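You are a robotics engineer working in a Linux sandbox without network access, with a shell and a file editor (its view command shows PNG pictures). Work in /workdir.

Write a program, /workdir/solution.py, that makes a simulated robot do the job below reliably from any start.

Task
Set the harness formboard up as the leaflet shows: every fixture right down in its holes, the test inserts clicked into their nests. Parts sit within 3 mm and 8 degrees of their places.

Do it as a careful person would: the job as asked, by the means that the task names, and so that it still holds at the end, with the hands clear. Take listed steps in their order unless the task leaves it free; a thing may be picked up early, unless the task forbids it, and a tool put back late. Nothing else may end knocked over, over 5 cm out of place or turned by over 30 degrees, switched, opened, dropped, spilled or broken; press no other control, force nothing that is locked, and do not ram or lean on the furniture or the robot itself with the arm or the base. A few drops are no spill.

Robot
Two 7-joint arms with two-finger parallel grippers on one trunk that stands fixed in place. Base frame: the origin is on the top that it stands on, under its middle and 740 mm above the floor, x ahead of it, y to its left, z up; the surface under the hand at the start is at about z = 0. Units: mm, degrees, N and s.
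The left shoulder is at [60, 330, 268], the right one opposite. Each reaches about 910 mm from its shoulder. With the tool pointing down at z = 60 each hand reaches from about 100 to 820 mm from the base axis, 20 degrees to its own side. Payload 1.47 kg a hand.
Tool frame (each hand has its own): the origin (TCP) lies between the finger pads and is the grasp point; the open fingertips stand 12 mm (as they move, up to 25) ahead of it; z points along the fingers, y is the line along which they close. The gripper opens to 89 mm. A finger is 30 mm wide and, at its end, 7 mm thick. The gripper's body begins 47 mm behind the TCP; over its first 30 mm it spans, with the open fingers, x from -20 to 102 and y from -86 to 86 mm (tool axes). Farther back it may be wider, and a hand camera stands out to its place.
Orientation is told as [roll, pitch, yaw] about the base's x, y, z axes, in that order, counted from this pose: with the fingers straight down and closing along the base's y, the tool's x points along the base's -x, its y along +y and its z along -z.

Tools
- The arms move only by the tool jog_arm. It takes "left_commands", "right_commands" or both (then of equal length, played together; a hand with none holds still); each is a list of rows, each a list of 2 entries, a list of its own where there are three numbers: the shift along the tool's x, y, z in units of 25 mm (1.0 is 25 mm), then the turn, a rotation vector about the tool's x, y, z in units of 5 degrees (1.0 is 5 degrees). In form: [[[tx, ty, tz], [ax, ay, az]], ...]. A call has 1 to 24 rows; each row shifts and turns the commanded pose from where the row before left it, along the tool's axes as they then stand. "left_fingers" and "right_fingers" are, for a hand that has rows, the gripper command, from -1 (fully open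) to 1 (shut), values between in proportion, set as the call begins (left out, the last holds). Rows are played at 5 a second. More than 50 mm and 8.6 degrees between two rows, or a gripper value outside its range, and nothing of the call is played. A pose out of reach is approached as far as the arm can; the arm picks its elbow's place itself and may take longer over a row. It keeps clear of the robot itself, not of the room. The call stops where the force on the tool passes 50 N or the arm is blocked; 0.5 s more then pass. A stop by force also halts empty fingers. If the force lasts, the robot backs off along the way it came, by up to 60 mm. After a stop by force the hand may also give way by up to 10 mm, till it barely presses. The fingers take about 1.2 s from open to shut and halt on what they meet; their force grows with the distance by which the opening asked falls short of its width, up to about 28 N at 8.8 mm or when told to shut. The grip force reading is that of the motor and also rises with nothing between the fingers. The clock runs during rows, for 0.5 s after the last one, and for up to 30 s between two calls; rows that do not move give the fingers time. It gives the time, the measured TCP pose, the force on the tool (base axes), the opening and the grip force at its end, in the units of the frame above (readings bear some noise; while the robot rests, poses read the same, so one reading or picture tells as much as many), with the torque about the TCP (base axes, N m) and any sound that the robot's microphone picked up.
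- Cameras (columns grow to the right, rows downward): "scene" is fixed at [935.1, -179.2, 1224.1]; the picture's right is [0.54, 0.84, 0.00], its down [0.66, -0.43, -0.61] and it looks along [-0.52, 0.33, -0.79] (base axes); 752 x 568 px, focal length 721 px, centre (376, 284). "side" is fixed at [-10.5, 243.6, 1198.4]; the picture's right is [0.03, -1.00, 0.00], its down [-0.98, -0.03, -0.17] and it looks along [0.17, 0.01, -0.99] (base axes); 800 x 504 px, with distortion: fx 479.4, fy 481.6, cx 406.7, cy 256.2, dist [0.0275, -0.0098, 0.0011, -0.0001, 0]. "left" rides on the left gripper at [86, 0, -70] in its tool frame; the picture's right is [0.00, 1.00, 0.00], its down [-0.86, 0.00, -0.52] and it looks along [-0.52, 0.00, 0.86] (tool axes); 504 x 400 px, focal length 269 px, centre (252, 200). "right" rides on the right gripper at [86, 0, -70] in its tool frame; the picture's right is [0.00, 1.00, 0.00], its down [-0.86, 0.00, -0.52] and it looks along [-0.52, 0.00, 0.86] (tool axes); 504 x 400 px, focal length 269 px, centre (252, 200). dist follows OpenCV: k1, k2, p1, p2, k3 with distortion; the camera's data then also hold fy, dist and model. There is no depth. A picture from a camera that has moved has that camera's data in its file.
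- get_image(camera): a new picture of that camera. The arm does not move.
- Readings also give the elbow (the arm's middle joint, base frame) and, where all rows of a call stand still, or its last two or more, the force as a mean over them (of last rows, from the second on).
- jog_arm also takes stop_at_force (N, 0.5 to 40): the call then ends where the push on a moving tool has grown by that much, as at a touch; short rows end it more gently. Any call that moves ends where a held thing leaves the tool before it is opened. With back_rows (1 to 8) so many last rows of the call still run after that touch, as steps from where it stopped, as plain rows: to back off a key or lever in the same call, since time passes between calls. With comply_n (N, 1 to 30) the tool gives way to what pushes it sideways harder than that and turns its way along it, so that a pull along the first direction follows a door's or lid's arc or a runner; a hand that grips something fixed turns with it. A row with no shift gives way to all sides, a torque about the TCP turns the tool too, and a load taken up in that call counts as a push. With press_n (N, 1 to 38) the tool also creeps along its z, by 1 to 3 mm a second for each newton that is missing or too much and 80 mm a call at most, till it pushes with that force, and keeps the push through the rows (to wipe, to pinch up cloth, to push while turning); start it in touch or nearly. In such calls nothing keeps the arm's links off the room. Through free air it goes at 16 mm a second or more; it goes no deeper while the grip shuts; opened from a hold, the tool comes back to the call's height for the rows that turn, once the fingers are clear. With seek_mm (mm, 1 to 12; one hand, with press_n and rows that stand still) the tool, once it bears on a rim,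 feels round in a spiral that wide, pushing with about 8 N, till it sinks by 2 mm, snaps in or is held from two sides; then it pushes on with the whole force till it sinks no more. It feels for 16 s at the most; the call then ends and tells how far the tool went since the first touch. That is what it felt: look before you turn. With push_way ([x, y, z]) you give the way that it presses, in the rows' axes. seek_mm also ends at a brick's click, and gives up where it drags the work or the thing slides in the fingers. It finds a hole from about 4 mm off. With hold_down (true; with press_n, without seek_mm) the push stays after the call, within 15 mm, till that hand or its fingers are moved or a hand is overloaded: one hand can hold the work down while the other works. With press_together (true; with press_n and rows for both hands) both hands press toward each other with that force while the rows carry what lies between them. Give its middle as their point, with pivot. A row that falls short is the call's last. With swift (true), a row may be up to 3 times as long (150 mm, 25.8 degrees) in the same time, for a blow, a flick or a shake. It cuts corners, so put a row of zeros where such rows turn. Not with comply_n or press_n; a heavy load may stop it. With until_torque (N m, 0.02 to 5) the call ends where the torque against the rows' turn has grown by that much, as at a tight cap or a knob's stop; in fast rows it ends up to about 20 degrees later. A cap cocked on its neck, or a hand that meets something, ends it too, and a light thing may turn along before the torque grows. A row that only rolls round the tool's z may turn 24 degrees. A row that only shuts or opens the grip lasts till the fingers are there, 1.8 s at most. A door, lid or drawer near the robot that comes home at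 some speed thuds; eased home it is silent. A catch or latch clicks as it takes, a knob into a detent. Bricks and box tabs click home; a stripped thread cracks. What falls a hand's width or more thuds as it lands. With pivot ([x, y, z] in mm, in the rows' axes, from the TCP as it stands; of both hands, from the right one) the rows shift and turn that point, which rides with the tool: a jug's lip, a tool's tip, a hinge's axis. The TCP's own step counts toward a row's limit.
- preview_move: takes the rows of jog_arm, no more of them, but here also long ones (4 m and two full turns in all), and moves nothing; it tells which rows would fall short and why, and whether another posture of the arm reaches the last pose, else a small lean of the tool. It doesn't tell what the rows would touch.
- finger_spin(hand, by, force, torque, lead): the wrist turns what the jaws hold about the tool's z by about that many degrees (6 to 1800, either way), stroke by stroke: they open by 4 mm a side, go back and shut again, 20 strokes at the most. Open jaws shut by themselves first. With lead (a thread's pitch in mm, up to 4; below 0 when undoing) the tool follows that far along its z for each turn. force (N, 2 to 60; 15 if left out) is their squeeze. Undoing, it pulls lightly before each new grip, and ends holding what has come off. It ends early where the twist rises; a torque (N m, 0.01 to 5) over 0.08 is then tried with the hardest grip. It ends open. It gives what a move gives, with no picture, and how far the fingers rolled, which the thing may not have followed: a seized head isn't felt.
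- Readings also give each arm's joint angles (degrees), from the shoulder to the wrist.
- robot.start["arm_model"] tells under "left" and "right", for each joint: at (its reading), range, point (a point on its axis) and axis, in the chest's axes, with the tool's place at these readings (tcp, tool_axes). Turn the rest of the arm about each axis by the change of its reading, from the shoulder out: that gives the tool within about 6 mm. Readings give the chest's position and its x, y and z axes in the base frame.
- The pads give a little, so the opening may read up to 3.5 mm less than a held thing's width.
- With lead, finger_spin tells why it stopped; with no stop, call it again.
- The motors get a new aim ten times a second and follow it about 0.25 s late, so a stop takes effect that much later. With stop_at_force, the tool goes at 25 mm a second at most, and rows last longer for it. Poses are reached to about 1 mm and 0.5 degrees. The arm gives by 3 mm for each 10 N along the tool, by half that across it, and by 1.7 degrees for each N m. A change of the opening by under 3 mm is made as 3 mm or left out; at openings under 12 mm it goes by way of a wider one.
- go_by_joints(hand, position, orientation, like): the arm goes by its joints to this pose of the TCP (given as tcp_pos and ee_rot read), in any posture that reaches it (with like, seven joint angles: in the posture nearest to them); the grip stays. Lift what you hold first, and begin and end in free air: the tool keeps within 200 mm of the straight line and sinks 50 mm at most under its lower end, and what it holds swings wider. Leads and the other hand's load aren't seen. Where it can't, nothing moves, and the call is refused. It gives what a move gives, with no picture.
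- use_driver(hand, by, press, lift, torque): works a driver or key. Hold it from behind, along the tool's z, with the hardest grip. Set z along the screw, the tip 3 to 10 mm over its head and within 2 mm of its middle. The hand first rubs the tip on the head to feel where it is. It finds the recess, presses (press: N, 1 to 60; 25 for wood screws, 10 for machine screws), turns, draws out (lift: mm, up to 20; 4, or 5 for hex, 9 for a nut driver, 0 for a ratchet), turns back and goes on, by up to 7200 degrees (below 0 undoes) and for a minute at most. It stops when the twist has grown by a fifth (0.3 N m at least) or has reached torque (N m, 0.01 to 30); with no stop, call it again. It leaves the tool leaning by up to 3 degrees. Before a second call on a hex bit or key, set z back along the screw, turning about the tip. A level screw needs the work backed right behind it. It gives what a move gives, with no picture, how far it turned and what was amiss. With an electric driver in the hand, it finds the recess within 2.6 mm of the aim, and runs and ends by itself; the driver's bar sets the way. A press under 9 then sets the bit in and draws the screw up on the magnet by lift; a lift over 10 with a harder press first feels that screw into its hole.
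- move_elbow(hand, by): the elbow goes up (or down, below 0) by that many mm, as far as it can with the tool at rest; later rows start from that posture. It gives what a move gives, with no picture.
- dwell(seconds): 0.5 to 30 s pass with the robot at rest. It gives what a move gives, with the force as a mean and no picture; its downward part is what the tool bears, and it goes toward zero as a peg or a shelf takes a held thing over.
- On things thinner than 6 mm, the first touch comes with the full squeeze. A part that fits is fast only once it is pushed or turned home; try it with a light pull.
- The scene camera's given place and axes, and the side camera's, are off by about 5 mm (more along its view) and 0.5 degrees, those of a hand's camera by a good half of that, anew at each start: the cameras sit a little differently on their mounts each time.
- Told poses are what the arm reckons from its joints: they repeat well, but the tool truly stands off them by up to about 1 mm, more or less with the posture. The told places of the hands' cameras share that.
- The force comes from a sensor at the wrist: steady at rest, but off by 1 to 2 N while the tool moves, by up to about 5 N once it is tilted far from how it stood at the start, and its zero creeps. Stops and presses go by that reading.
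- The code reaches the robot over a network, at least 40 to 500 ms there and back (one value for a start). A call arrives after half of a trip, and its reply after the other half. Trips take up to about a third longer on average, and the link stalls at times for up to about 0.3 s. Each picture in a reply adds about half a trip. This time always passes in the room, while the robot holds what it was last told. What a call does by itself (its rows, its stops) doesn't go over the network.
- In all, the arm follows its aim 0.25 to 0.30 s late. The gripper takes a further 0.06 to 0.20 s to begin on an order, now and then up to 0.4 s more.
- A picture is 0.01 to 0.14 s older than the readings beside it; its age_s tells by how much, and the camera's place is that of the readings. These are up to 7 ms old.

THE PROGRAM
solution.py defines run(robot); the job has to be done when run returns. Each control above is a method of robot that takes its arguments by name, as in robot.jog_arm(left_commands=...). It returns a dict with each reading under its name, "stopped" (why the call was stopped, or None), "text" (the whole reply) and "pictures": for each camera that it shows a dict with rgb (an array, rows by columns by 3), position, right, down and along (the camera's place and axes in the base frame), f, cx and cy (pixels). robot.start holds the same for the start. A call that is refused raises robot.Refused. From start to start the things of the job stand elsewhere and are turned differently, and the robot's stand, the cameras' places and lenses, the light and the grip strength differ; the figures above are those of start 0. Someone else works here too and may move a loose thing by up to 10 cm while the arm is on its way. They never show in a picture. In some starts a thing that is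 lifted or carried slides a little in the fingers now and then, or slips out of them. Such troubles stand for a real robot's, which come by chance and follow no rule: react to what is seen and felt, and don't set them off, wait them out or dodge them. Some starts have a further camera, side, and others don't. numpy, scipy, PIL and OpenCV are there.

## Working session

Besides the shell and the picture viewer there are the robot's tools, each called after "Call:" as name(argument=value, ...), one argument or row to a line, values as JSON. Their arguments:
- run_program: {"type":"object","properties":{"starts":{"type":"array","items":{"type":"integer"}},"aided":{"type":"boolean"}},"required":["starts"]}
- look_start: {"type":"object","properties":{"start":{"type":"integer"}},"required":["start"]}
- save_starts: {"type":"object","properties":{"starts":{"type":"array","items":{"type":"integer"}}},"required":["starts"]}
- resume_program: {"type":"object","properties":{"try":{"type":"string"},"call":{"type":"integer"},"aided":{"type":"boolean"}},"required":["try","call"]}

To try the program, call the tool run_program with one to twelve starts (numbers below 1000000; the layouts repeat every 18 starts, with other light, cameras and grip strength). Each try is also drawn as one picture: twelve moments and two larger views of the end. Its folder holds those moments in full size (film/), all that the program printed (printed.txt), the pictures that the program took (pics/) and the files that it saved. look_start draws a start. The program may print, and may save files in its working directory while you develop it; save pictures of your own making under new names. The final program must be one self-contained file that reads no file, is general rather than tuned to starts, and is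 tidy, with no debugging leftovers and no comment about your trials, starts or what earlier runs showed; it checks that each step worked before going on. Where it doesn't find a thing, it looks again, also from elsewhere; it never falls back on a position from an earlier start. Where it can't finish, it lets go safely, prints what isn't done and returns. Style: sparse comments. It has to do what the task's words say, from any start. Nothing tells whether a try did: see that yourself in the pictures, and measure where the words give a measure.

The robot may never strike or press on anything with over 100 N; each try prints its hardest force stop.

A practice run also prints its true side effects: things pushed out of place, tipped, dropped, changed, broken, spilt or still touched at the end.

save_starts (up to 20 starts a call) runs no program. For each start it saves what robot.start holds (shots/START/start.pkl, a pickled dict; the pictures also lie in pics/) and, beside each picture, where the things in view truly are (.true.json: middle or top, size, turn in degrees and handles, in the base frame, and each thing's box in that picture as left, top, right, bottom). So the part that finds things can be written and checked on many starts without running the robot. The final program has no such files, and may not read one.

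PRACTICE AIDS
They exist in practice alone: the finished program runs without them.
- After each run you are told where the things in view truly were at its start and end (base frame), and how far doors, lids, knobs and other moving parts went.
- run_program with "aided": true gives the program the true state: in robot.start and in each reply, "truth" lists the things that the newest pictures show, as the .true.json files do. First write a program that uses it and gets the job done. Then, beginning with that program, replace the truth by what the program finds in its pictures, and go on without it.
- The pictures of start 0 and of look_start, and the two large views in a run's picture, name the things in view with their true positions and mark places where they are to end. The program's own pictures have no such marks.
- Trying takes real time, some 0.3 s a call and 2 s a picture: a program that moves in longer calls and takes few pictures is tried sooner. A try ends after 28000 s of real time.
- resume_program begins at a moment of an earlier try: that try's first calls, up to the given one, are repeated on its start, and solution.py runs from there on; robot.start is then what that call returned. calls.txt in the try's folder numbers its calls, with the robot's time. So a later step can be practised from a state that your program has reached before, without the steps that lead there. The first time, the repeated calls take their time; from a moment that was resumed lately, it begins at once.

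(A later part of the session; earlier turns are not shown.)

```bash
cd /workdir; wc -l dev/src/*.py; ls runs
```

```text
    84 dev/src/a_geom.py
   177 dev/src/b_models.py
   192 dev/src/c_vision.py
   120 dev/src/d_kin.py
    79 dev/src/e_find.py
   161 dev/src/f_parts.py
   267 dev/src/g_arm.py
   195 dev/src/h_cell.py
    56 dev/src/i_grips.py
   229 dev/src/j_plan.py
   409 dev/src/k_job.py
    10 dev/src/z_run.py
  1979 total
002_start1
003_start0
004_start0
005_start0
006_start4
007_start0
008_start0
009_start0
010_start14
010_start17
011_start13
012_start13
013_start1
013_start13
014_start0
014_start10
014_start16
014_start2
014_start4
014_start5
014_start7
014_start9
015_start0
015_start2
016_start15
017_start1
017_start10
017_start12
017_start2
017_start4
017_start5
017_start6
017_start7
```

```bash
cd /workdir; cat dev/src/k_job.py dev/src/z_run.py
```

```text
# ---------------------------------------------------------------- the job

def held_prior(T, tool, slide, swing):
    """Between the pads a part can only slide and swing in their plane."""
    return T, tool[:3, :3], (slide, 0.6, slide, 0.8, swing, 0.8)


def nearest_likeness(shape, T, goal):
    """The pose that looks like the goal and is least turned from T."""
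    if shape in (POST, SLEEVE):
        axis = goal[:3, 2] * (-1 if shape is SLEEVE and goal[:3, 2] @ T[:3, 2] < 0 else 1)
        return pose(goal[:3, 3], align(T[:3, 2], axis) @ T[:3, :3])
    return min(likenesses(shape, goal), key=lambda U: gap(T, U)[1])


def near_pose(shape, T, goal, distance, angle):
    return np.all(np.array(gap(T, nearest_likeness(shape, T, goal))) < (distance, angle))


class Job(Cell):
    """Takes the parts to their seats, one by one."""

    def __init__(self, robot):
        super().__init__(robot)
        self.lost, self.clicked = [], set()

    def seat(self, slot):
        _, place, turn = PLAN[slot]
        return self.board @ pose(place, rot(Z, turn))

    def open_slots(self, kind):
        """A kind's empty seats; an insert's needs its nest and a sleeve's its post."""
        filled = {part.slot for part in self.parts}
        under = {"insert": 3, "sleeve": 2}.get(kind)
        return [slot for slot, (name, _, _) in enumerate(PLAN)
                if name == kind and slot not in filled and (not under or slot - under in filled)]

    def unclicked(self):
        return [part for part in self.parts if part.shape is INSERT and part.slot not in {None, *self.clicked}]

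    def source_site(self, part, grips=None):
        return Site(self, part.shape, likenesses(part.shape, part.T), self.things(part), grips)

    def seat_site(self, part, slot, grips=None):
        poses = likenesses(part.shape, self.seat(slot))
        return Site(self, part.shape, poses, self.things(part), grips, entry=ENTRY[part.shape], plays=PLAYS[1:])

    def onward_site(self, part):
        slots = [slot for slot, (name, _, _) in enumerate(PLAN) if name == part.kind]
        return self.seat_site(part, (self.open_slots(part.kind) + slots)[0])

    def advance(self, kind):
        """Makes the next move for a kind: a part to its seat, or else to a better place, or another out of the way."""
        if not self.loose(kind):
            self.survey([kind])
        slots, parts = self.open_slots(kind), self.loose(kind)
        if not parts:
            raise Trouble(f"no loose {kind} was found")
        for part, slot in itertools.product(parts, slots):
            if near_pose(part.shape, part.T, self.seat(slot), 2.8, 6):
                return self.confirm(part, slot, [])
        sources, seats = [self.source_site(part) for part in parts], [self.seat_site(parts[0], slot) for slot in slots]
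        costs = np.array([[min(estimate(source, seat), 12) - 4 * min(part.fit, SURE) for seat in seats]
                          for part, source in zip(parts, sources)])
        i, j = min(zip(*linear_sum_assignment(costs)), key=lambda pair: costs[pair])
        part, source, slot = parts[i], sources[i], slots[j]
        seat = self.seat_site(part, slot)
        cost, stances = choose(source, seat)
        note("plan", kind, part.place, part.T[2, :3], "slot", slot, "cost", round(cost, 1))
        if cost > 9 and seat.usable.any() and self.move_aside(part, seat, cost):
            return None
        if not stances:
            return self.make_room(part, slot, choose(seat)[1] is None)
        self.pick(part, stances[0])
        return self.put_in(stances[0].arm, slot)

    def move_aside(self, part, onward, limit=np.inf):
        """Puts a part down where it can be taken better; tells whether there was such a move."""
        source = self.source_site(part)
        if choose(source)[1] is None:
            source = self.source_site(part, source.skewed_grips())
        if estimate(source) > limit - 3 or not source.usable.any():
            return False
        for poses in stations(self, part, source.grips, source.best, onward)[:8]:
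            cost, stances = choose(source, Site(self, part.shape, poses, self.things(part), source.grips, source.usable, ON_TOP))
            if cost < limit:
                note("station", poses[0][:3, 3], poses[0][2, :3], cost)
                self.pick(part, stances[0])
                self.put_down(stances[0].arm, poses)
                return True
        return False

    def make_room(self, part, slot, at_seat):
        """Moves a loose part that stands in the way of another."""
        spot = self.seat(slot)[:3, 3] if at_seat else part.place
        near = [p for p in self.parts if p is not part and p.slot is None and np.linalg.norm(p.place - spot) < 130]
        for other in sorted(near, key=lambda p: np.linalg.norm(p.place - spot)):
            note("make room", other.kind, other.place)
            if self.move_aside(other, self.onward_site(other)):
                return
        self.doubts.append((part.kind, part.place))
        self.lose(part)
        raise Trouble(f"no way was found to move the {part.kind}")

    def lose(self, part):
        self.parts.remove(part)
        self.lost.append(part)

    def pick(self, part, stance):
        arm, shape, opening = stance.arm, part.shape, stance.width + 2 * stance.play
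        arm.open(opening)
        arm.approach(stance)
        view, things = arm.look(), self.things(part)
        view.slack = 0.3
        seen, fit = refine(shape, stance.part, [view], things, (stance.part, np.eye(3), (1.5, 1.5, 0.3, 0.5, 0.5, 2)))
        hidden = view.shows(apply(seen, shape.points), things).mean() < 0.4
        note("pick", part.kind, arm.hand, stance.width, stance.play, "tilt", round(angle_between(stance.tool[:3, 2], -Z)), "seen", seen[:3, 3] - stance.part[:3, 3], round(gap(seen, stance.part)[1], 1), fit, paint_share(part.kind, seen, [view], things), "hidden" * int(hidden))
        self.views = [view]
        if not hidden and (fit < 0.25 or gap(seen, stance.part)[0] > 3.5):
            self.lose(part)
            raise Trouble(f"the {part.kind} is no longer where it was")
        seen = stance.part if hidden else seen
        tool = seen @ inv(stance.part) @ stance.tool
        up, self.views = upward(tool), []
        down = arm.jog(shifted(tool, up * 25), 5, stop_at_force=8) and arm.settle(shifted(tool, up * 12))
        down = down and (arm.jog(shifted(arm.aim, -up * 12), 3, stop_at_force=5) or gap(arm.T, tool)[0] < 2.5)
        if down:
            arm.open(0)
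        note("  grasp", down, arm.T[:3, 3] - tool[:3, 3], arm.opening)
        if not down or not -3.5 < arm.opening - stance.width < 1.5:
            arm.open(opening)
            arm.setbacks.append((stance.tool, 2))
            self.doubts += [(part.kind, part.place)] * int(down)
            self.lose(part)
            raise Trouble(f"the {part.kind} was not gripped")
        G, closing = inv(arm.T) @ seen, stance.part[:3, :3].T @ stance.tool[:3, 1]
        G = pose(G[:3, 3] * [1, 0, 1], align(G[:3, :3] @ closing.round(), Y) @ G[:3, :3])
        arm.load, arm.width, height = (part, G), stance.width, arm.T[2, 3]
        arm.rise()
        if arm.T[2, 3] < height + 15 or not arm.holding:
            arm.setbacks.append((stance.tool, 2))
            raise Trouble(f"the {part.kind} did not come up")

    def held_grip(self, arm):
        return Grips([inv(arm.load[1])], [arm.width], [0.0], [0])

    def carry_to(self, arm, site):
        """Brings the held part over a site; returns the stance there."""
        cost, stances = choose(site.only(arm))
        if cost > 14:
            raise Trouble(f"the {arm.load[0].kind} can't be put there as it is held")
        arm.approach(stances[0])
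        if not arm.holding:
            raise Trouble(f"the {arm.load[0].kind} slipped out")
        return stances[0]

    def look_at_board(self, arm):
        """A picture, and the motion from the board as it is known to the board as that picture shows it."""
        view, known = arm.look(), arm.board
        view.slack = 0.01
        things = [(p.shape, arm.T @ arm.load[1] if arm.load and p is arm.load[0] else p.T) for p in self.parts]
        prior = (known, np.eye(3), (0.8, 0.8, 0.5, 0.05, 0.05, 0.15))
        local, fit = refine(BOARD, known, [view], things, prior, (4, 3, 2, 1.5, 1.5))
        note("  board", apply(local @ inv(known), arm.T[:3, 3]) - arm.T[:3, 3], fit)
        return view, (local if fit > 0.4 else known) @ inv(self.board)

    def look_at_load(self, arm, view):
        """Finds how the part sits between the pads, for it may have slid or swung; tells whether it can be made out."""
        part, G = arm.load
        tool, things = arm.T, self.things()
        T, fit = refine(part.shape, tool @ G, [view], things, held_prior(tool @ G, tool, 0.5, 2))
        poses = np.array([tool @ pose([x, 0, z], rot(Y, a)) @ G
                          for x, z, a in grid(range(-12, 13, 2), range(-12, 17, 2), range(-36, 37, 6))])
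        for k in np.argsort(-search(part.shape, [view], poses, np.zeros((1, 3)), 1.2, things)[:, 0])[:3]:
            U, other = refine(part.shape, poses[k], [view], things, held_prior(poses[k], tool, 3, 8))
            if other > fit + 0.1:
                T, fit = U, other - 0.1
        note("  load", (inv(tool) @ T)[:3, 3] - G[:3, 3], rotvec((inv(tool) @ T)[:3, :3] @ G[:3, :3].T), fit)
        if fit > 0.22:
            arm.load = part, inv(tool) @ T
        return fit > 0.22

    def put_in(self, arm, slot):
        part, stance = arm.load[0], None
        shape, entry = part.shape, ENTRY[part.shape]
        for _ in range(5):
            stance = stance or self.carry_to(arm, self.seat_site(part, slot, self.held_grip(arm)))
            goal, before = nearest_likeness(shape, stance.part, self.seat(slot)), arm.load[1]
            over = shifted(arm.board @ inv(self.board) @ goal, Z * (entry.meets + 10)) @ inv(before)
            if not arm.jog(over, 5, stop_at_force=6):
                raise Trouble(f"the {part.kind} met something over its seat")
            view, correction = self.look_at_board(arm)
            if not self.look_at_load(arm, view):
                raise Trouble(f"the {part.kind} can't be made out in the hand")
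            if not near_pose(shape, before, arm.load[1], 2.5, 5):
                arm.rise()
                stance = None
                continue
            self.heard = []
            if self.lower_in(arm, nearest_likeness(shape, arm.T @ arm.load[1], correction @ goal)):
                self.let_go(arm, stance.play)
                self.clicked = self.clicked | {slot} if "snap" in self.heard else self.clicked - {slot}
                view, correction = self.look_at_board(arm)
                view.T = inv(correction) @ view.T
                return self.confirm(part, slot, [view])
            arm.jog(shifted(arm.aim, Z * (entry.meets + 8)), 4, stop_at_force=20)
            if not arm.holding:
                raise Trouble(f"the {part.kind} slipped out")
        arm.setbacks.append((arm.T, 3))
        raise Trouble(f"the {part.kind} did not go in")

    def lower_in(self, arm, goal):
        """Lowers the held part into its holes; tells whether it is seen to be in them."""
        part, G = arm.load
        tool, entry = goal @ inv(G), ENTRY[part.shape]
        rise = min(release_height(part.shape, goal, tool, arm.width, entry), entry.highest)
        arm.settle(shifted(tool, Z * (entry.meets + 2.5)))
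        error = arm.T[:3, 3] - tool[:3, 3]
        arrived = arm.jog(shifted(arm.aim, Z * (rise - error[2])), 1.5, stop_at_force=3.5)
        note("  lower", error, arrived, "height", arm.T[2, 3] - tool[2, 3], "rise", rise, arm.read("contact_force"))
        if not arrived and arm.holding and arm.T[2, 3] - tool[2, 3] > max(rise + 2, entry.meets - 4):
            arm.press(9, 2, seek_mm=4)
            note("  seek", arm.T[:3, 3] - tool[:3, 3])
        if not arm.holding:
            raise Trouble(f"the {part.kind} slipped out")
        self.look_at_load(arm, self.look_at_board(arm)[0])
        T = arm.T @ arm.load[1]
        height = T[2, 3] - goal[2, 3]
        note("  in", T[:3, 3] - goal[:3, 3], gap(T, nearest_likeness(part.shape, T, goal))[1])
        return height < entry.meets - 3 and near_pose(part.shape, T, shifted(goal, Z * height), 3, 7)

    def let_go(self, arm, play):
        part, G = arm.load
        part.T, arm.load, self.views = arm.T @ G, None, []
        arm.open(arm.width + 2 * play)
        self.call("dwell", seconds=0.5)
        arm.rise()

    def sits(self, part, slot, views, height, tilt):
        """Whether the pictures show the part in its seat, within that height and tilt."""
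        goal, things = shifted(self.seat(slot), Z * (part.shape is INSERT and slot not in self.clicked)), self.things(part)
        fits = [refine(part.shape, T, views, things, (T, np.eye(3), (0.4, 0.4, 3, 2, 2, 1)))
                for T in (shifted(goal, Z * rise) for rise in (0, 4, 8, 12))]
        T, fit = max(fits, key=lambda found: found[1] - 0.01 * abs(found[0][2, 3] - goal[2, 3]))
        note("  sits", part.kind, len(views), T[:3, 3] - goal[:3, 3], angle_between(T[:3, 2], Z), fit)
        if part.shape is INSERT and (openness(goal, Z, views, things) or 1) < OPEN_END - 0.03:
            return False
        return fit > 0.3 and abs(T[2, 3] - goal[2, 3]) < height and angle_between(T[:3, 2], Z) < tilt

    def confirm(self, part, slot, views):
        """Takes the part as seated once pictures show it right down; one picture will do only if it leaves no doubt."""
        part.slot, place = None, self.seat(slot)[:3, 3]
        for _ in range(4):
            limits = (2.3, 5) if len(views) > 1 else (1.5, 3.5 * (part.shape is not INSERT))
            if views and self.sits(part, slot, views, *limits):
                part.T, part.slot = self.seat(slot), slot
                return
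            if len(views) < 3:
                views = views + list(filter(None, [self.look_at(place, 200, 38, views, part)]))
        self.lose(part)
        raise Trouble(f"the {part.kind} is not right down in its seat")

    def click(self, part):
        """Presses an insert home with the shut fingertips across its rim."""
        tools = np.array([pose(apply(part.T, Z * 15), part.T[:3, :3] @ rot(Z, half + yaw) @ DOWN @ rot(X, lean))
                          @ pose([0, -7 * np.sign(lean), -tip_reach(0)])
                          for half, yaw, lean in grid((0, 180), (0, -20, 20), (0, -12, 12, -24, 24, -36, 36))])
        bias, things = (1 + tools[:, 2, 2]) * 15 + np.abs(tools[:, :3, 0] @ part.T[:3, 1]), self.things(part)
        options = [(cost + arm.parked, tool, arm) for arm in self.arms
                   for cost, tool in zip(reach_costs(arm, tools, things) + setback_costs(arm, tools) + bias, tools)]
        for cost, tool, arm in sorted(options, key=lambda option: option[0]):
            way = np.isfinite(cost) and way_down(arm, tool, 0, 0, things)
            if way:
                break
        else:
            raise Trouble("the insert can't be reached to press it")
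        arm.open(0)
        arm.approach(Stance(arm, part.T, tool, 0, 0, *way))
        arm.setbacks.append((tool, 1))
        view, correction = self.look_at_board(arm)
        tool, self.heard = correction @ tool, []
        if arm.jog(shifted(tool, Z * 15), 5, stop_at_force=5) and arm.settle(shifted(tool, Z * 6)):
            arm.jog(shifted(arm.aim, -Z * 10), 1, stop_at_force=3)
        touch = arm.T[2, 3] - tool[2, 3]
        for force in (20, 30, 38):
            if abs(touch) < 3.5 and "snap" not in self.heard:
                arm.press(force, 8)
                note("  press", force, touch, arm.T[:3, 3] - tool[:3, 3], arm.read("contact_force"))
        arm.rise()
        self.views = []
        if "snap" not in self.heard:
            self.confirm(part, part.slot, [])
            raise Trouble("the insert did not click")
        self.clicked.add(part.slot)

    def put_down(self, arm, poses):
        part = arm.load[0]
        stance = self.carry_to(arm, Site(self, part.shape, poses, self.things(part), self.held_grip(arm), entry=ON_TOP))
        arm.jog(shifted(stance.tool, Z * 20), 5, stop_at_force=5)
        self.look_at_load(arm, arm.look())
        tool = stance.part @ inv(arm.load[1])
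        if gap(tool, stance.tool)[1] > 8:
            raise Trouble(f"the {part.kind} has swung in the hand")
        arm.jog(shifted(tool, Z * 5), 3, stop_at_force=5)
        arm.jog(shifted(tool, -Z * 1.5), 0.7, stop_at_force=2)
        note("  down", arm.T[:3, 3] - tool[:3, 3], arm.read("contact_force"))
        self.let_go(arm, stance.play)
        self.lose(part)

    def set_aside(self, arm):
        """Gets rid of a held part: at a free place if it can, else straight down where it is."""
        part, fetch = arm.load[0], np.full((2, 2, 1), np.inf)
        fetch[self.arms.index(arm), 0] = 0
        onward = self.onward_site(part)
        for attempt in range(4):
            if not arm.holding:
                return
            part.T = arm.T @ arm.load[1]
            options = stations(self, part, self.held_grip(arm), fetch, onward)
            try:
                if options:
                    return self.put_down(arm, options[min(attempt, len(options) - 1)])
            except Trouble as trouble:
                note("TROUBLE", trouble)
                print("Trouble:", trouble)
                arm.rise()
        if arm.holding:
            arm.jog(shifted(arm.aim, -Z * arm.aim[2, 3]), 4, stop_at_force=3)
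            self.let_go(arm, PLAYS[0])
            self.lose(part)

    def free_hands(self):
        for arm in self.arms:
            arm.rise()
            if arm.holding:
                self.set_aside(arm)
            if arm.load:
                part, G = arm.load
                part.T, arm.load = arm.T @ G, None
                self.lose(part)
                self.call("dwell", seconds=2)

    def find_lost(self):
        """Looks for strayed parts, first where they were last known to be."""
        while self.lost:
            part = self.lost.pop()
            found = self.inspect(part.kind, part.place) if part.place[2] < 70 else None
            if found and found.fit > SURE and not any(map(found.overlaps, self.parts)):
                self.parts.append(found)
            else:
                self.survey([part.kind], part.place)

    def prepare(self):
        self.find_furniture()
        for arm in self.arms[::-1]:
            self.calibrate(arm)
        self.board = pose(blend(*(arm.board for arm in self.arms), 0.5)[:3, 3] * [1, 1, 0],
                          rot(Z, np.mean([rotvec(arm.board[:3, :3])[2] for arm in self.arms])))
        self.racks = [self.board @ pose([0, y, 0]) for y in (-360, 360)]
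        self.survey(SHAPES)

    def fill(self, kind):
        """Works on one kind until its seats are filled, or until too much has gone wrong."""
        for _ in range(8 + 6 * len(self.open_slots(kind))):
            try:
                self.free_hands()
                self.find_lost()
                if kind == "insert" and self.unclicked():
                    self.click(self.unclicked()[0])
                elif self.open_slots(kind):
                    self.advance(kind)
                else:
                    return
            except Trouble as trouble:
                note("TROUBLE", trouble)
                print("Trouble:", trouble)

    def check(self):
        """Looks at every seated part once more; tells whether all of them still sit."""
        self.views, seated = [], [part for part in self.parts if part.slot is not None]
        for y in (-170, -60, 60, 170):
            self.look_at(apply(self.board, [0, y, BOARD_TOP]), 250, 30, self.views[-1:])
        for part in seated:
            try:
                self.confirm(part, part.slot, self.showing(part.place, 320, part)[:2])
            except Trouble as trouble:
                note("TROUBLE", trouble)
                print("Trouble:", trouble)
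        return not self.lost

    def undone(self):
        done = {part.slot for part in self.parts if part not in self.unclicked()}
        return [name for slot, (name, _, _) in enumerate(PLAN) if slot not in done]

    def do(self):
        self.prepare()
        for _ in range(3):
            for kind in SHAPES:
                self.fill(kind)
            self.free_hands()
            if self.check():
                return

    def withdraw(self):
        self.free_hands()
        for arm in self.arms:
            arm.park()


def run(robot):
    job = Job(robot)
    for step in (job.do, job.withdraw):
        try:
            step()
        except Trouble as trouble:
            print("Trouble:", trouble)
    print("Not done:", ", ".join(job.undone())) if job.undone() else print("All parts are seated.")
```

```bash
cd /workdir; cat dev/src/g_arm.py dev/src/h_cell.py
```

```text
# ---------------------------------------------------------------- moving the arms

FAR = 60.0
SELF_MARGIN, ROOMY = 9.0, 30.0


class Trouble(Exception):
    """A step did not go as planned."""


def clearance(spheres, things, floor=-np.inf):
    """The least distance, up to FAR, from each row of spheres to the floor and the things."""
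    flat = spheres.reshape(-1, 4)
    best = np.minimum(flat[:, 2] - floor - flat[:, 3], FAR)
    for shape, T in things:
        world = apply(T, shape.vertices)
        outside = np.maximum(world.min(0) - flat[:, :3], flat[:, :3] - world.max(0)).max(1) - flat[:, 3]
        limit = np.repeat(best.reshape(len(spheres), -1).min(1), spheres.shape[1])
        near = np.flatnonzero(outside < limit)
        if len(near):
            best[near] = np.minimum(best[near], shape.distance(apply(inv(T), flat[near, :3])) - flat[near, 3])
    return best.reshape(len(spheres), -1).min(1)


def upward(tool):
    """Up, in the plane of the fingers."""
    return unit(Z - tool[2, 1] * tool[:3, 1])


class Arm:
    """One arm with its gripper and camera. `load` is the held part and its pose in the tool's frame."""

    def __init__(self, cell, hand):
        self.cell, self.hand, self.load, self.width = cell, hand, None, 0.0
        start = cell.robot.start
        self.kin = Kinematics(start["arm_model"][hand], pose(start["chest position"], np.array(start["chest axes"]).T))
        self.column = (GUARDED_COLUMN, pose(self.kin.shoulder * [1, 1, 0]))
        self.mount = inv(self.T) @ camera_pose(start["pictures"][hand])
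        self.aim, self.top, self.board, self.gain, self.setbacks = self.T, None, None, 1.0, []

    def read(self, name):
        return np.array(self.cell.readings[f"{self.hand}_{name}"], float)

    @property
    def T(self):
        return pose(self.read("tcp_pos"), Rotation.from_euler("xyz", self.read("ee_rot"), degrees=True).as_matrix() @ DOWN)

    @property
    def q(self):
        return self.read("joint angles")

    @property
    def opening(self):
        return float(self.read("width"))

    @property
    def holding(self):
        return self.load is not None and -4.5 < self.opening - self.width < 3

    @property
    def other(self):
        return next(arm for arm in self.cell.arms if arm is not self)

    @property
    def parking(self):
        return np.array([140 * self.kin.side * self.kin.sense, -5, 0, 105, 0, 70, 0])

    @property
    def parked(self):
        return np.abs(self.q - self.parking)[:6].max() < 12

    def hand_spheres(self, opening=None):
        spheres = [PALM, finger_spheres(self.opening if opening is None else opening)]
        if self.load:
            part, T = self.load
            spheres.append(np.c_[apply(T, part.shape.points[::12]), np.ones(len(part.shape.points[::12]))])
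        return np.vstack(spheres)

    def margins(self, q, hand, things, floor=0.0, other=None):
        """Clearance to the room and to the robot itself for rows of joint angles."""
        T, links = self.kin.spheres(q)
        front = np.concatenate([links[:, WRIST], carry(T, hand)], 1)
        whole = np.concatenate([links[:, 2:WRIST.start], front], 1)
        T2, links2 = self.other.kin.spheres(self.other.parking if other is None else other)
        coarse = whole[:, whole[0, :, 3] > 10]
        own = [clearance(whole, [(MAST, pose()), self.other.column]), clearance(front, [self.column]),
               sphere_gap(front[:, front[0, :, 3] > 10], links[:, UPPER_ARM]),
               sphere_gap(coarse, np.concatenate([links2, carry(T2, PALM)], 1))]
        return np.minimum(clearance(whole, things, 0), clearance(front, [], floor)), np.min(own, 0)

    def effort(self, q):
        """How awkward the postures are: near joint limits, swivelled or stretched."""
        slack = np.minimum(q - self.kin.low, self.kin.high - q)
        return (np.clip(1 - slack / 22, 0, 1) ** 2).sum(1) + (q[:, 2] / 50) ** 2 + np.clip(1 - q[:, 3] / 45, 0, 1)

    def route(self, goal, things):
        """A chain of postures from here to the goal whose straight joins are all clear."""
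        hand, ends = self.hand_spheres(), np.array([self.q, goal])
        tools = self.kin.forward(ends)[0]
        floor = min(self.cell.headroom, (carry(tools, hand) @ [0, 0, 1, -1]).min() - 8)
        room, own = self.margins(ends, hand, things, other=self.other.q)
        room, own = min(20, room.min() - 2), min(ROOMY, own.min() - 2)

        def clear(q):
            a, b = self.margins(q, hand, things, floor - room, self.other.q)
            return (a > room) & (b > own)

        def joined(a, b):
            return clear(np.linspace(a, b, int(np.abs(a - b).max() / 3) + 3)[1:-1]).all()

        if joined(*ends):
            return ends
        nodes = [ends]
        for height in (40, 100, 200):
            q, ok = self.kin.solve(shifted(tools, Z * height), ends)
            nodes.append(q[ok])
        chance = np.random.default_rng(0)
        q = ends[0] + np.clip(chance.uniform(-0.2, 1.2, (160, 7)), 0, 1) * (ends[1] - ends[0])
        raised = chance.uniform([-65, 0, 90, 0, 50], [0, 0, 145, 0, 90], (160, 5))
        q[:, 1:6] += chance.random((160, 1)) * (raised - q[:, 1:6])
        nodes.append(np.clip(q + chance.normal(0, 1, q.shape) * [10, 5, 0, 5, 0, 8, 15], self.kin.low + 9, self.kin.high - 9))
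        nodes = np.vstack(nodes)
        nodes = nodes[clear(nodes) | (np.arange(len(nodes)) < 2)]
        cost = np.linalg.norm((nodes[:, None] - nodes) * [1, 1, 1, 1, 0.5, 0.5, 0.3], axis=2) + 30
        checked = set()
        for _ in range(250):
            length, before = dijkstra(cost, indices=1, return_predecessors=True)
            if np.isinf(length[0]):
                break
            chain = [0]
            while chain[-1] != 1:
                chain.append(before[chain[-1]])
            for i, j in zip(chain, chain[1:]):
                if (i, j) not in checked and not joined(nodes[i], nodes[j]):
                    cost[i, j] = cost[j, i] = 0
                    break
                checked.add((i, j))
            else:
                return nodes[chain]
        raise Trouble("no clear way for the arm")

    def legs(self, a, b):
        """The move from a to b, cut so that the tool goes nearly straight in each piece."""
        path = self.kin.forward(np.linspace(a, b, 9))[0][:, :3, 3]
        bulge = np.linalg.norm(path - np.linspace(path[0], path[-1], 9), axis=1).max()
        if bulge < 90 and path[:, 2].min() > min(path[0, 2], path[-1, 2]) - 25 and np.abs(a - b).max() < 150:
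            return [b]
        return self.legs(a, (a + b) / 2) + self.legs((a + b) / 2, b)

    def travel(self, goal, T=None):
        """Goes by the joints to a posture; T is its tool pose where that matters exactly."""
        if np.abs(goal - self.q).max() < 0.5:
            return
        chain, self.top = self.route(goal, self.cell.things()), None
        stops = [q for a, b in zip(chain, chain[1:]) for q in self.legs(a, b)]
        for q in stops:
            target = T if T is not None and q is stops[-1] else self.kin.forward(q)[0][0]
            angles = Rotation.from_matrix(target[:3, :3] @ DOWN).as_euler("xyz", degrees=True)
            reply = self.cell.call("go_by_joints", hand=self.hand, position=target[:3, 3].tolist(),
                                   orientation=angles.tolist(), like=q.tolist())
            self.aim = target
            if reply.get("stopped") or gap(self.T, target)[0] > 8:
                self.aim = self.T
                raise Trouble(f"the {self.hand} arm was stopped on its way: {reply.get('stopped')}")

    def park(self):
        if not self.parked:
            self.travel(np.r_[self.parking[:6], self.q[6]])

    def approach(self, stance):
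        """Goes to the top of a stance and makes sure that the robot can come down from there."""
        try:
            self.other.park()
            self.travel(stance.posture, stance.top)
            way = [blend(self.aim, stance.tool, s) for s in np.linspace(0, 1, 13)]
            if f"{self.hand} hand would fall short" in self.rows([inv(a) @ b for a, b in zip(way, way[1:])], "preview_move"):
                raise Trouble(f"the {self.hand} arm can't come down there")
        except Trouble:
            self.setbacks.append((stance.tool, 6))
            raise
        self.top = stance.top

    def rows(self, rows, call="jog_arm", **options):
        rows = [[(row[:3, 3] / 25).tolist(), (rotvec(row[:3, :3]) / 5).tolist()] for row in rows]
        return self.cell.call(call, **{f"{self.hand}_commands": rows}, **options)

    def jog(self, T, step=20.0, **options):
        """Goes straight to a pose; tells whether it got there."""
        length, angle = gap(self.aim, T)
        n = int(np.clip(np.ceil(max(length / step, angle / 5)), 1, 24))
        way = [blend(self.aim, T, i / n) for i in range(n + 1)]
        reply = self.rows([inv(a) @ b for a, b in zip(way, way[1:])], **options)
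        arrived = not reply.get("stopped") and gap(self.T, T)[0] < 3.5
        self.aim = T if arrived else self.T
        return arrived

    def settle(self, T):
        """Goes to a pose and works off the sideways error of the joints."""
        arrived = self.jog(T, 8, stop_at_force=6)
        for _ in range(3):
            error = (T[:3, 3] - self.T[:3, 3]) * [1, 1, 0]
            if not arrived or np.linalg.norm(error) < 0.45:
                break
            arrived = self.jog(shifted(self.aim, 0.8 * error))
        return arrived

    def press(self, force, rows=5, **options):
        """Pushes straight down."""
        reply = self.rows([pose()] * rows, press_n=force, push_way=(-self.T[2, :3]).tolist(), **options)
        self.aim = self.T
        return reply

    def open(self, opening):
        self.rows([pose()], **{f"{self.hand}_fingers": float(np.clip(1 - 2 * opening / FULL_OPENING, -1, 1))})

    def rise(self):
        """Goes up, gently at first, until the hand and its load are over everything on the bench."""
        missing = self.cell.headroom - (carry(self.T[None], self.hand_spheres())[0] @ [0, 0, 1, -1]).min()
        if missing > 10:
            top = pose((self.aim if self.top is None else self.top)[:3, 3], self.aim[:3, :3])
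            top[2, 3] = self.aim[2, 3] + missing
            if self.jog(shifted(self.aim, (Z if self.load else upward(top)) * min(missing, 25)), 5, stop_at_force=20):
                self.jog(top, 15)

    def look(self):
        self.cell.call("dwell", seconds=0.5)
        picture = self.cell.robot.get_image(camera=self.hand)["pictures"][self.hand]
        blockers = finger_shapes(self.T, self.opening) + self.cell.frame()
        spheres = np.vstack([self.kin.spheres(self.q)[1][0, :WRIST.start], self.other.spheres()])
        return View(picture, self.T @ self.mount, blockers, spheres, gain=self.gain)

    def spheres(self):
        T, links = self.kin.spheres(self.q)
        return np.vstack([links[0], carry(T, PALM)[0], carry(T, finger_spheres(self.opening))[0]])

    def viewpoints(self, target, distance, slant, earlier=(), ignore=None, facing=None):
        """Postures, best first, that show the target from about that distance and slant, and from a new side."""
        choice = grid(range(0, 360, 15), (-25, -10, 5, 18, 31), (1, 1.25, 1.55))
        tools = np.array([pose(R=rot(Z, yaw) @ rot(Y, pitch) @ DOWN) for yaw, pitch, _ in choice])
        cameras = tools @ self.mount
        tools[:, :3, 3] = target - cameras[:, :3, 2] * choice[:, 2:] * distance - cameras[:, :3, 3]
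        q, ok = self.kin.postures(tools)
        if not ok.any():
            return []
        q, choice, cameras = q[ok], choice[ok], tools[ok] @ self.mount
        room, own = self.margins(q, self.hand_spheres(), self.cell.things(), self.cell.headroom - 40)
        cost = (((np.degrees(np.arccos(-cameras[:, 2, 2])) - slant) / 18) ** 2 + 3 * (choice[:, 2] - 1) + self.effort(q)
                + np.abs(q - self.q).max(1) / 400 + np.clip(1 - room / 50, 0, 1) + np.clip(1 - own / 50, 0, 1))
        for view in earlier:
            cost += 3 * np.exp(-(np.linalg.norm(cameras[:, :3, 2] - unit(target - view.eye), axis=1) / 0.75) ** 2)
        if facing is not None:
            cost += 12 * np.clip(0.7 + cameras[:, :3, 2] @ facing, 0, 1)
        spots = target + grid((-14, 14), (-14, 14), (-4, 12))
        things, found = self.cell.frame() + self.cell.things(ignore), []
        for k in np.argsort(cost)[:120]:
            if room[k] > 20 and own[k] > ROOMY:
                found.append((cost[k] + 4 * (1 - in_sight(cameras[k, :3, 3], spots, things).mean()), k))
            if len(found) > 25:
                break
        return [(cost, q[k]) for cost, k in sorted(found)]


def camera_pose(picture):
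    axes = np.c_[picture["right"], picture["down"], picture["along"]]
    return pose(picture["position"], Rotation.from_matrix(axes).as_matrix())


# ---------------------------------------------------------------- the work cell

SURE, DOUBTFUL = 0.5, 0.28


class Cell:
    """The robot with what it knows of the bench."""

    def __init__(self, robot):
        self.robot, self.readings, self.heard = robot, dict(robot.start), []
        self.arms = [Arm(self, hand) for hand in HANDS]
        self.board, self.leaflet, self.racks, self.parts = None, None, [], []
        self.headroom, self.views, self.doubts = 310.0, [], []

    def call(self, name, **arguments):
        try:
            reply = getattr(self.robot, name)(**arguments)
        except self.robot.Refused as refusal:
            raise Trouble(f"{name} was refused: {refusal}") from None
        self.readings.update(reply)
        self.heard += ["snap"] * ("snap" in str(reply.get("heard")))
        return reply

    def frame(self):
        """The tall things that hide parts of the bench."""
        leaflet = [] if self.leaflet is None else [(LEAFLET, self.leaflet)]
        return [(MAST, pose()), *((COLUMN, arm.column[1]) for arm in self.arms), *leaflet]

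    def furniture(self):
        if self.board is None:
            return []
        return [(BOARD, self.board), *((RACK, T) for T in self.racks), (LEAFLET, self.leaflet)]

    def things(self, *but):
        held = [arm.load[0] for arm in self.arms if arm.load]
        return self.furniture() + [(p.shape, p.T) for p in self.parts if p not in but and p not in held]

    def vacant(self, points):
        """Where a loose part can be at all."""
        under = (np.abs(apply(inv(self.leaflet), points))[:, :2] < LEAFLET.high[:2]).all(1)
        return ~under & (clearance(np.c_[points, np.zeros(len(points))][:, None], self.frame()) > 7)

    def scene(self):
        picture = self.robot.get_image(camera="scene")["pictures"]["scene"]
        return View(picture, camera_pose(picture), self.frame(), np.vstack([arm.spheres() for arm in self.arms]), 5)

    def look_at(self, target, distance, slant, earlier=(), ignore=None, arms=None, facing=None):
        """A picture of the target by whichever hand sees it best."""
        options = []
        for arm in arms or self.arms:
            postures = arm.viewpoints(target, distance, slant, earlier, ignore, facing)[:3]
            options += [(cost + 1.2 * arm.parked, q, arm) for cost, q in postures]
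        for _, q, arm in sorted(options, key=lambda option: option[0]):
            try:
                arm.other.park()
                arm.travel(q)
                self.views.append(arm.look())
                return self.views[-1]
            except Trouble as trouble:
                note("another viewpoint:", trouble)
        return None

    def find_furniture(self):
        for arm in self.arms:
            arm.jog(shifted(arm.T, Z * max(0, 380 - arm.T[2, 3])), 30)
        for arm in sorted(self.arms, key=lambda arm: -arm.kin.side * arm.T[1, 3]):
            arm.park()
        views = [self.scene()]
        for attempt in range(3):
            for arm in self.arms:
                target = np.array([380 - 40 * attempt, arm.kin.side * (200 - 80 * attempt), 0])
                views += filter(None, [self.look_at(target, 560, 10, views[1:], arms=[arm])])
            for view in views:
                view.slack = 5
            board, fit = find_flat(BOARD, views, np.array([300, 0, 0]), (120, 440), range(-8, 9, 2))
            leaflet, shown = find_flat(LEAFLET, views, board[:3, 3] + [300, 0, 0], (120, 240), range(-20, 21, 2))
            board, fit = refine(BOARD, board, views, [(LEAFLET, leaflet)], flat_prior(board, 10, 2))
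            note("furniture", board[:3, 3], fit, leaflet[:3, 3], shown)
            if fit > 0.5 and shown > 0.45:
                self.board, self.leaflet, self.headroom = board, leaflet, 105.0
                self.racks = [board @ pose([0, y, 0]) for y in (-360, 360)]
                return
        raise Trouble("the board and its leaflet were not found")

    def calibrate(self, arm):
        """Finds how the hand's camera truly sits, from pictures of the board's print."""
        views, tools = [], []
        nearest = np.clip(arm.kin.shoulder[1] - self.board[1, 3], -330, 330) * 0.1
        for shot in range(11):
            target = apply(self.board, [0, nearest + (-120, 120, 0, 60, -60)[shot % 5], BOARD_TOP])
            view = self.look_at(target, (270, 220)[shot % 2], (25, 38, 15)[shot % 3], views, arms=[arm])
            if view:
                views.append(view)
                tools.append(arm.T)
            if view and len(views) >= 6:
                mount, board, agreeing = calibrate_camera(tools, views, arm.mount, self.board)
                note("  mount", (inv(arm.mount) @ mount)[:3, 3].round(2), board[:3, 3].round(2), rotvec(board[:3, :3]).round(2), len(agreeing))
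                if len(agreeing) >= 5:
                    arm.mount, arm.board, arm.gain = mount, board, white_balance(agreeing, board)
                    return
        raise Trouble(f"the {arm.hand} camera could not be calibrated")

    def showing(self, point, distance, ignore=None):
        """The pictures, nearest first, that show a point from within that distance."""
        spots, things = point + grid((-8, 8), (-8, 8), [5]), self.things(ignore)
        views = sorted(self.views, key=lambda view: np.linalg.norm(view.eye - point))
        return [view for view in views
                if np.linalg.norm(view.eye - point) < distance and view.shows(spots, things).mean() > 0.7]

    def inspect(self, kind, centre):
        """Fits a part near the centre to close pictures from different sides."""
        views, things = self.showing(centre, 300)[:3], self.things()
        for _ in range(3):
            if any(angle_between(a.eye - centre, b.eye - centre) > 50 for a, b in itertools.combinations(views, 2)):
                break
            views += filter(None, [self.look_at(centre, 220, 42, views)])
        if not views:
            return None
        T, fit = fit_part(kind, views, centre, 16, things)
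        if DOUBTFUL - 0.1 < fit < SURE:
            views += filter(None, [self.look_at(T[:3, 3], 190, 40, views)])
        if np.abs(T[:3, 3] - centre).max() > 12 or fit < SURE:
            T, fit = max((T, fit), fit_part(kind, views, T[:3, 3], 12, things), key=lambda found: found[1])
        note("inspect", kind, centre, "->", T[:3, 3], round(fit, 2), len(views))
        if fit < DOUBTFUL or not self.vacant(T[None, :3, 3])[0]:
            return None
        T = squared(SHAPES[kind], T, views, things)
        fit *= 0.7 ** sum(name == kind and np.linalg.norm(place - T[:3, 3]) < 8 for name, place in self.doubts)
        return Part(kind, self.find_mouth(T, views) if kind == "insert" else T, fit)

    def find_mouth(self, T, views):
        """The insert's pose with its z through the open end."""
        faces, things = [Z, -Z, Y, -Y], self.things()
        for wanted in faces + [None]:
            values = [openness(T, face, views, things) for face in faces]
            if wanted is None or max(value or 0 for value in values) > OPEN_END + 0.04:
                break
            if openness(T, wanted, views, things) is None and T[2, :3] @ wanted > -0.5:
                normal = T[:3, :3] @ wanted
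                views += filter(None, [self.look_at(T[:3, 3], 210, 48 * (1 - abs(normal[2])), facing=normal)])
        note("mouth", [value and round(float(value), 2) for value in values])
        mouth = faces[np.argmax([OPEN_END if value is None else value for value in values])]
        T = T @ pose(R=np.c_[X, np.cross(mouth, X), mouth])
        return squared(INSERT, refine(INSERT, T, views, things)[0], views, things)

    def loose(self, kind):
        return [part for part in self.parts if part.kind == kind and part.slot is None]

    def missing(self, kind, least=0.0):
        """How many parts of a kind are neither seated nor found with at least that fit."""
        known = [part for part in self.parts if part.kind == kind and (part.slot is not None or part.fit > least)]
        return sum(name == kind for name, _, _ in PLAN) - len(known)

    def gather(self, kind, chart, tried, least):
        """Takes a closer look at the likeliest places of a kind's missing parts, and keeps the best fits."""
        def fresh(point):
            return all(np.linalg.norm((point - p)[:2]) > 14 for p in tried + [part.place for part in self.parts])

        rough, peaks = [], chart.peaks(kind)
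        for point in [point for point in peaks[self.vacant(peaks)] if fresh(point)][:8 + 2 * self.missing(kind)]:
            views = self.showing(point, 600)[:3]
            if views:
                rough.append(Part(kind, *fit_part(kind, views, point + 5 * Z, 16, self.things())))
        for guess in sorted(rough, key=lambda part: -part.fit):
            if guess.fit < least or self.missing(kind, SURE) <= 0:
                break
            if fresh(guess.place) and self.vacant(guess.place[None])[0] and not any(map(guess.overlaps, self.parts)):
                tried.append(guess.place)
                part = self.inspect(kind, guess.place)
                if part and not any(map(part.overlaps, self.parts)):
                    self.parts.append(part)
        while self.missing(kind) < 0:
            self.parts.remove(min(self.loose(kind), key=lambda part: part.fit))

    def survey(self, kinds, near=None):
        """Looks over the bench, beginning near a place if one is given, until all parts of those kinds are found."""
        self.views, tried = [], {kind: [] for kind in kinds}
        chart = Chart([335, self.board[1, 3]], (375, 655), self.furniture())
        interest = self.vacant(chart.points) * np.where(np.abs(chart.points[:, 2] - BOARD_TOP - 15) < 1, 0.4, 1)
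        interest *= np.exp(-(((chart.points - self.board[:3, 3]) / [330, 640, 999]) ** 4).sum(1))
        if near is not None:
            interest = (interest > 0) * (0.03 * interest + np.exp(-np.sum((chart.points - near) ** 2, 1) / 130 ** 2))
        for attempt, shots in enumerate((9, 4, 5, 5, 5) if near is None else (2, 3, 7, 5, 5)):
            for _ in range(shots):
                target = chart.next_target(interest, 90 if shots > 6 else 40)
                view = self.look_at(target, 340, 12 + 6 * attempt, self.showing(target, 450)[:3])
                if view:
                    chart.add(view)
            for kind in sorted(kinds, key=lambda kind: PAINTS[kind][1][0], reverse=True):
                if self.missing(kind, SURE):
                    self.gather(kind, chart, tried[kind], 0.3 - 0.05 * attempt)
            if not any(self.missing(kind, SURE - 0.04 * attempt) for kind in kinds):
                return
```

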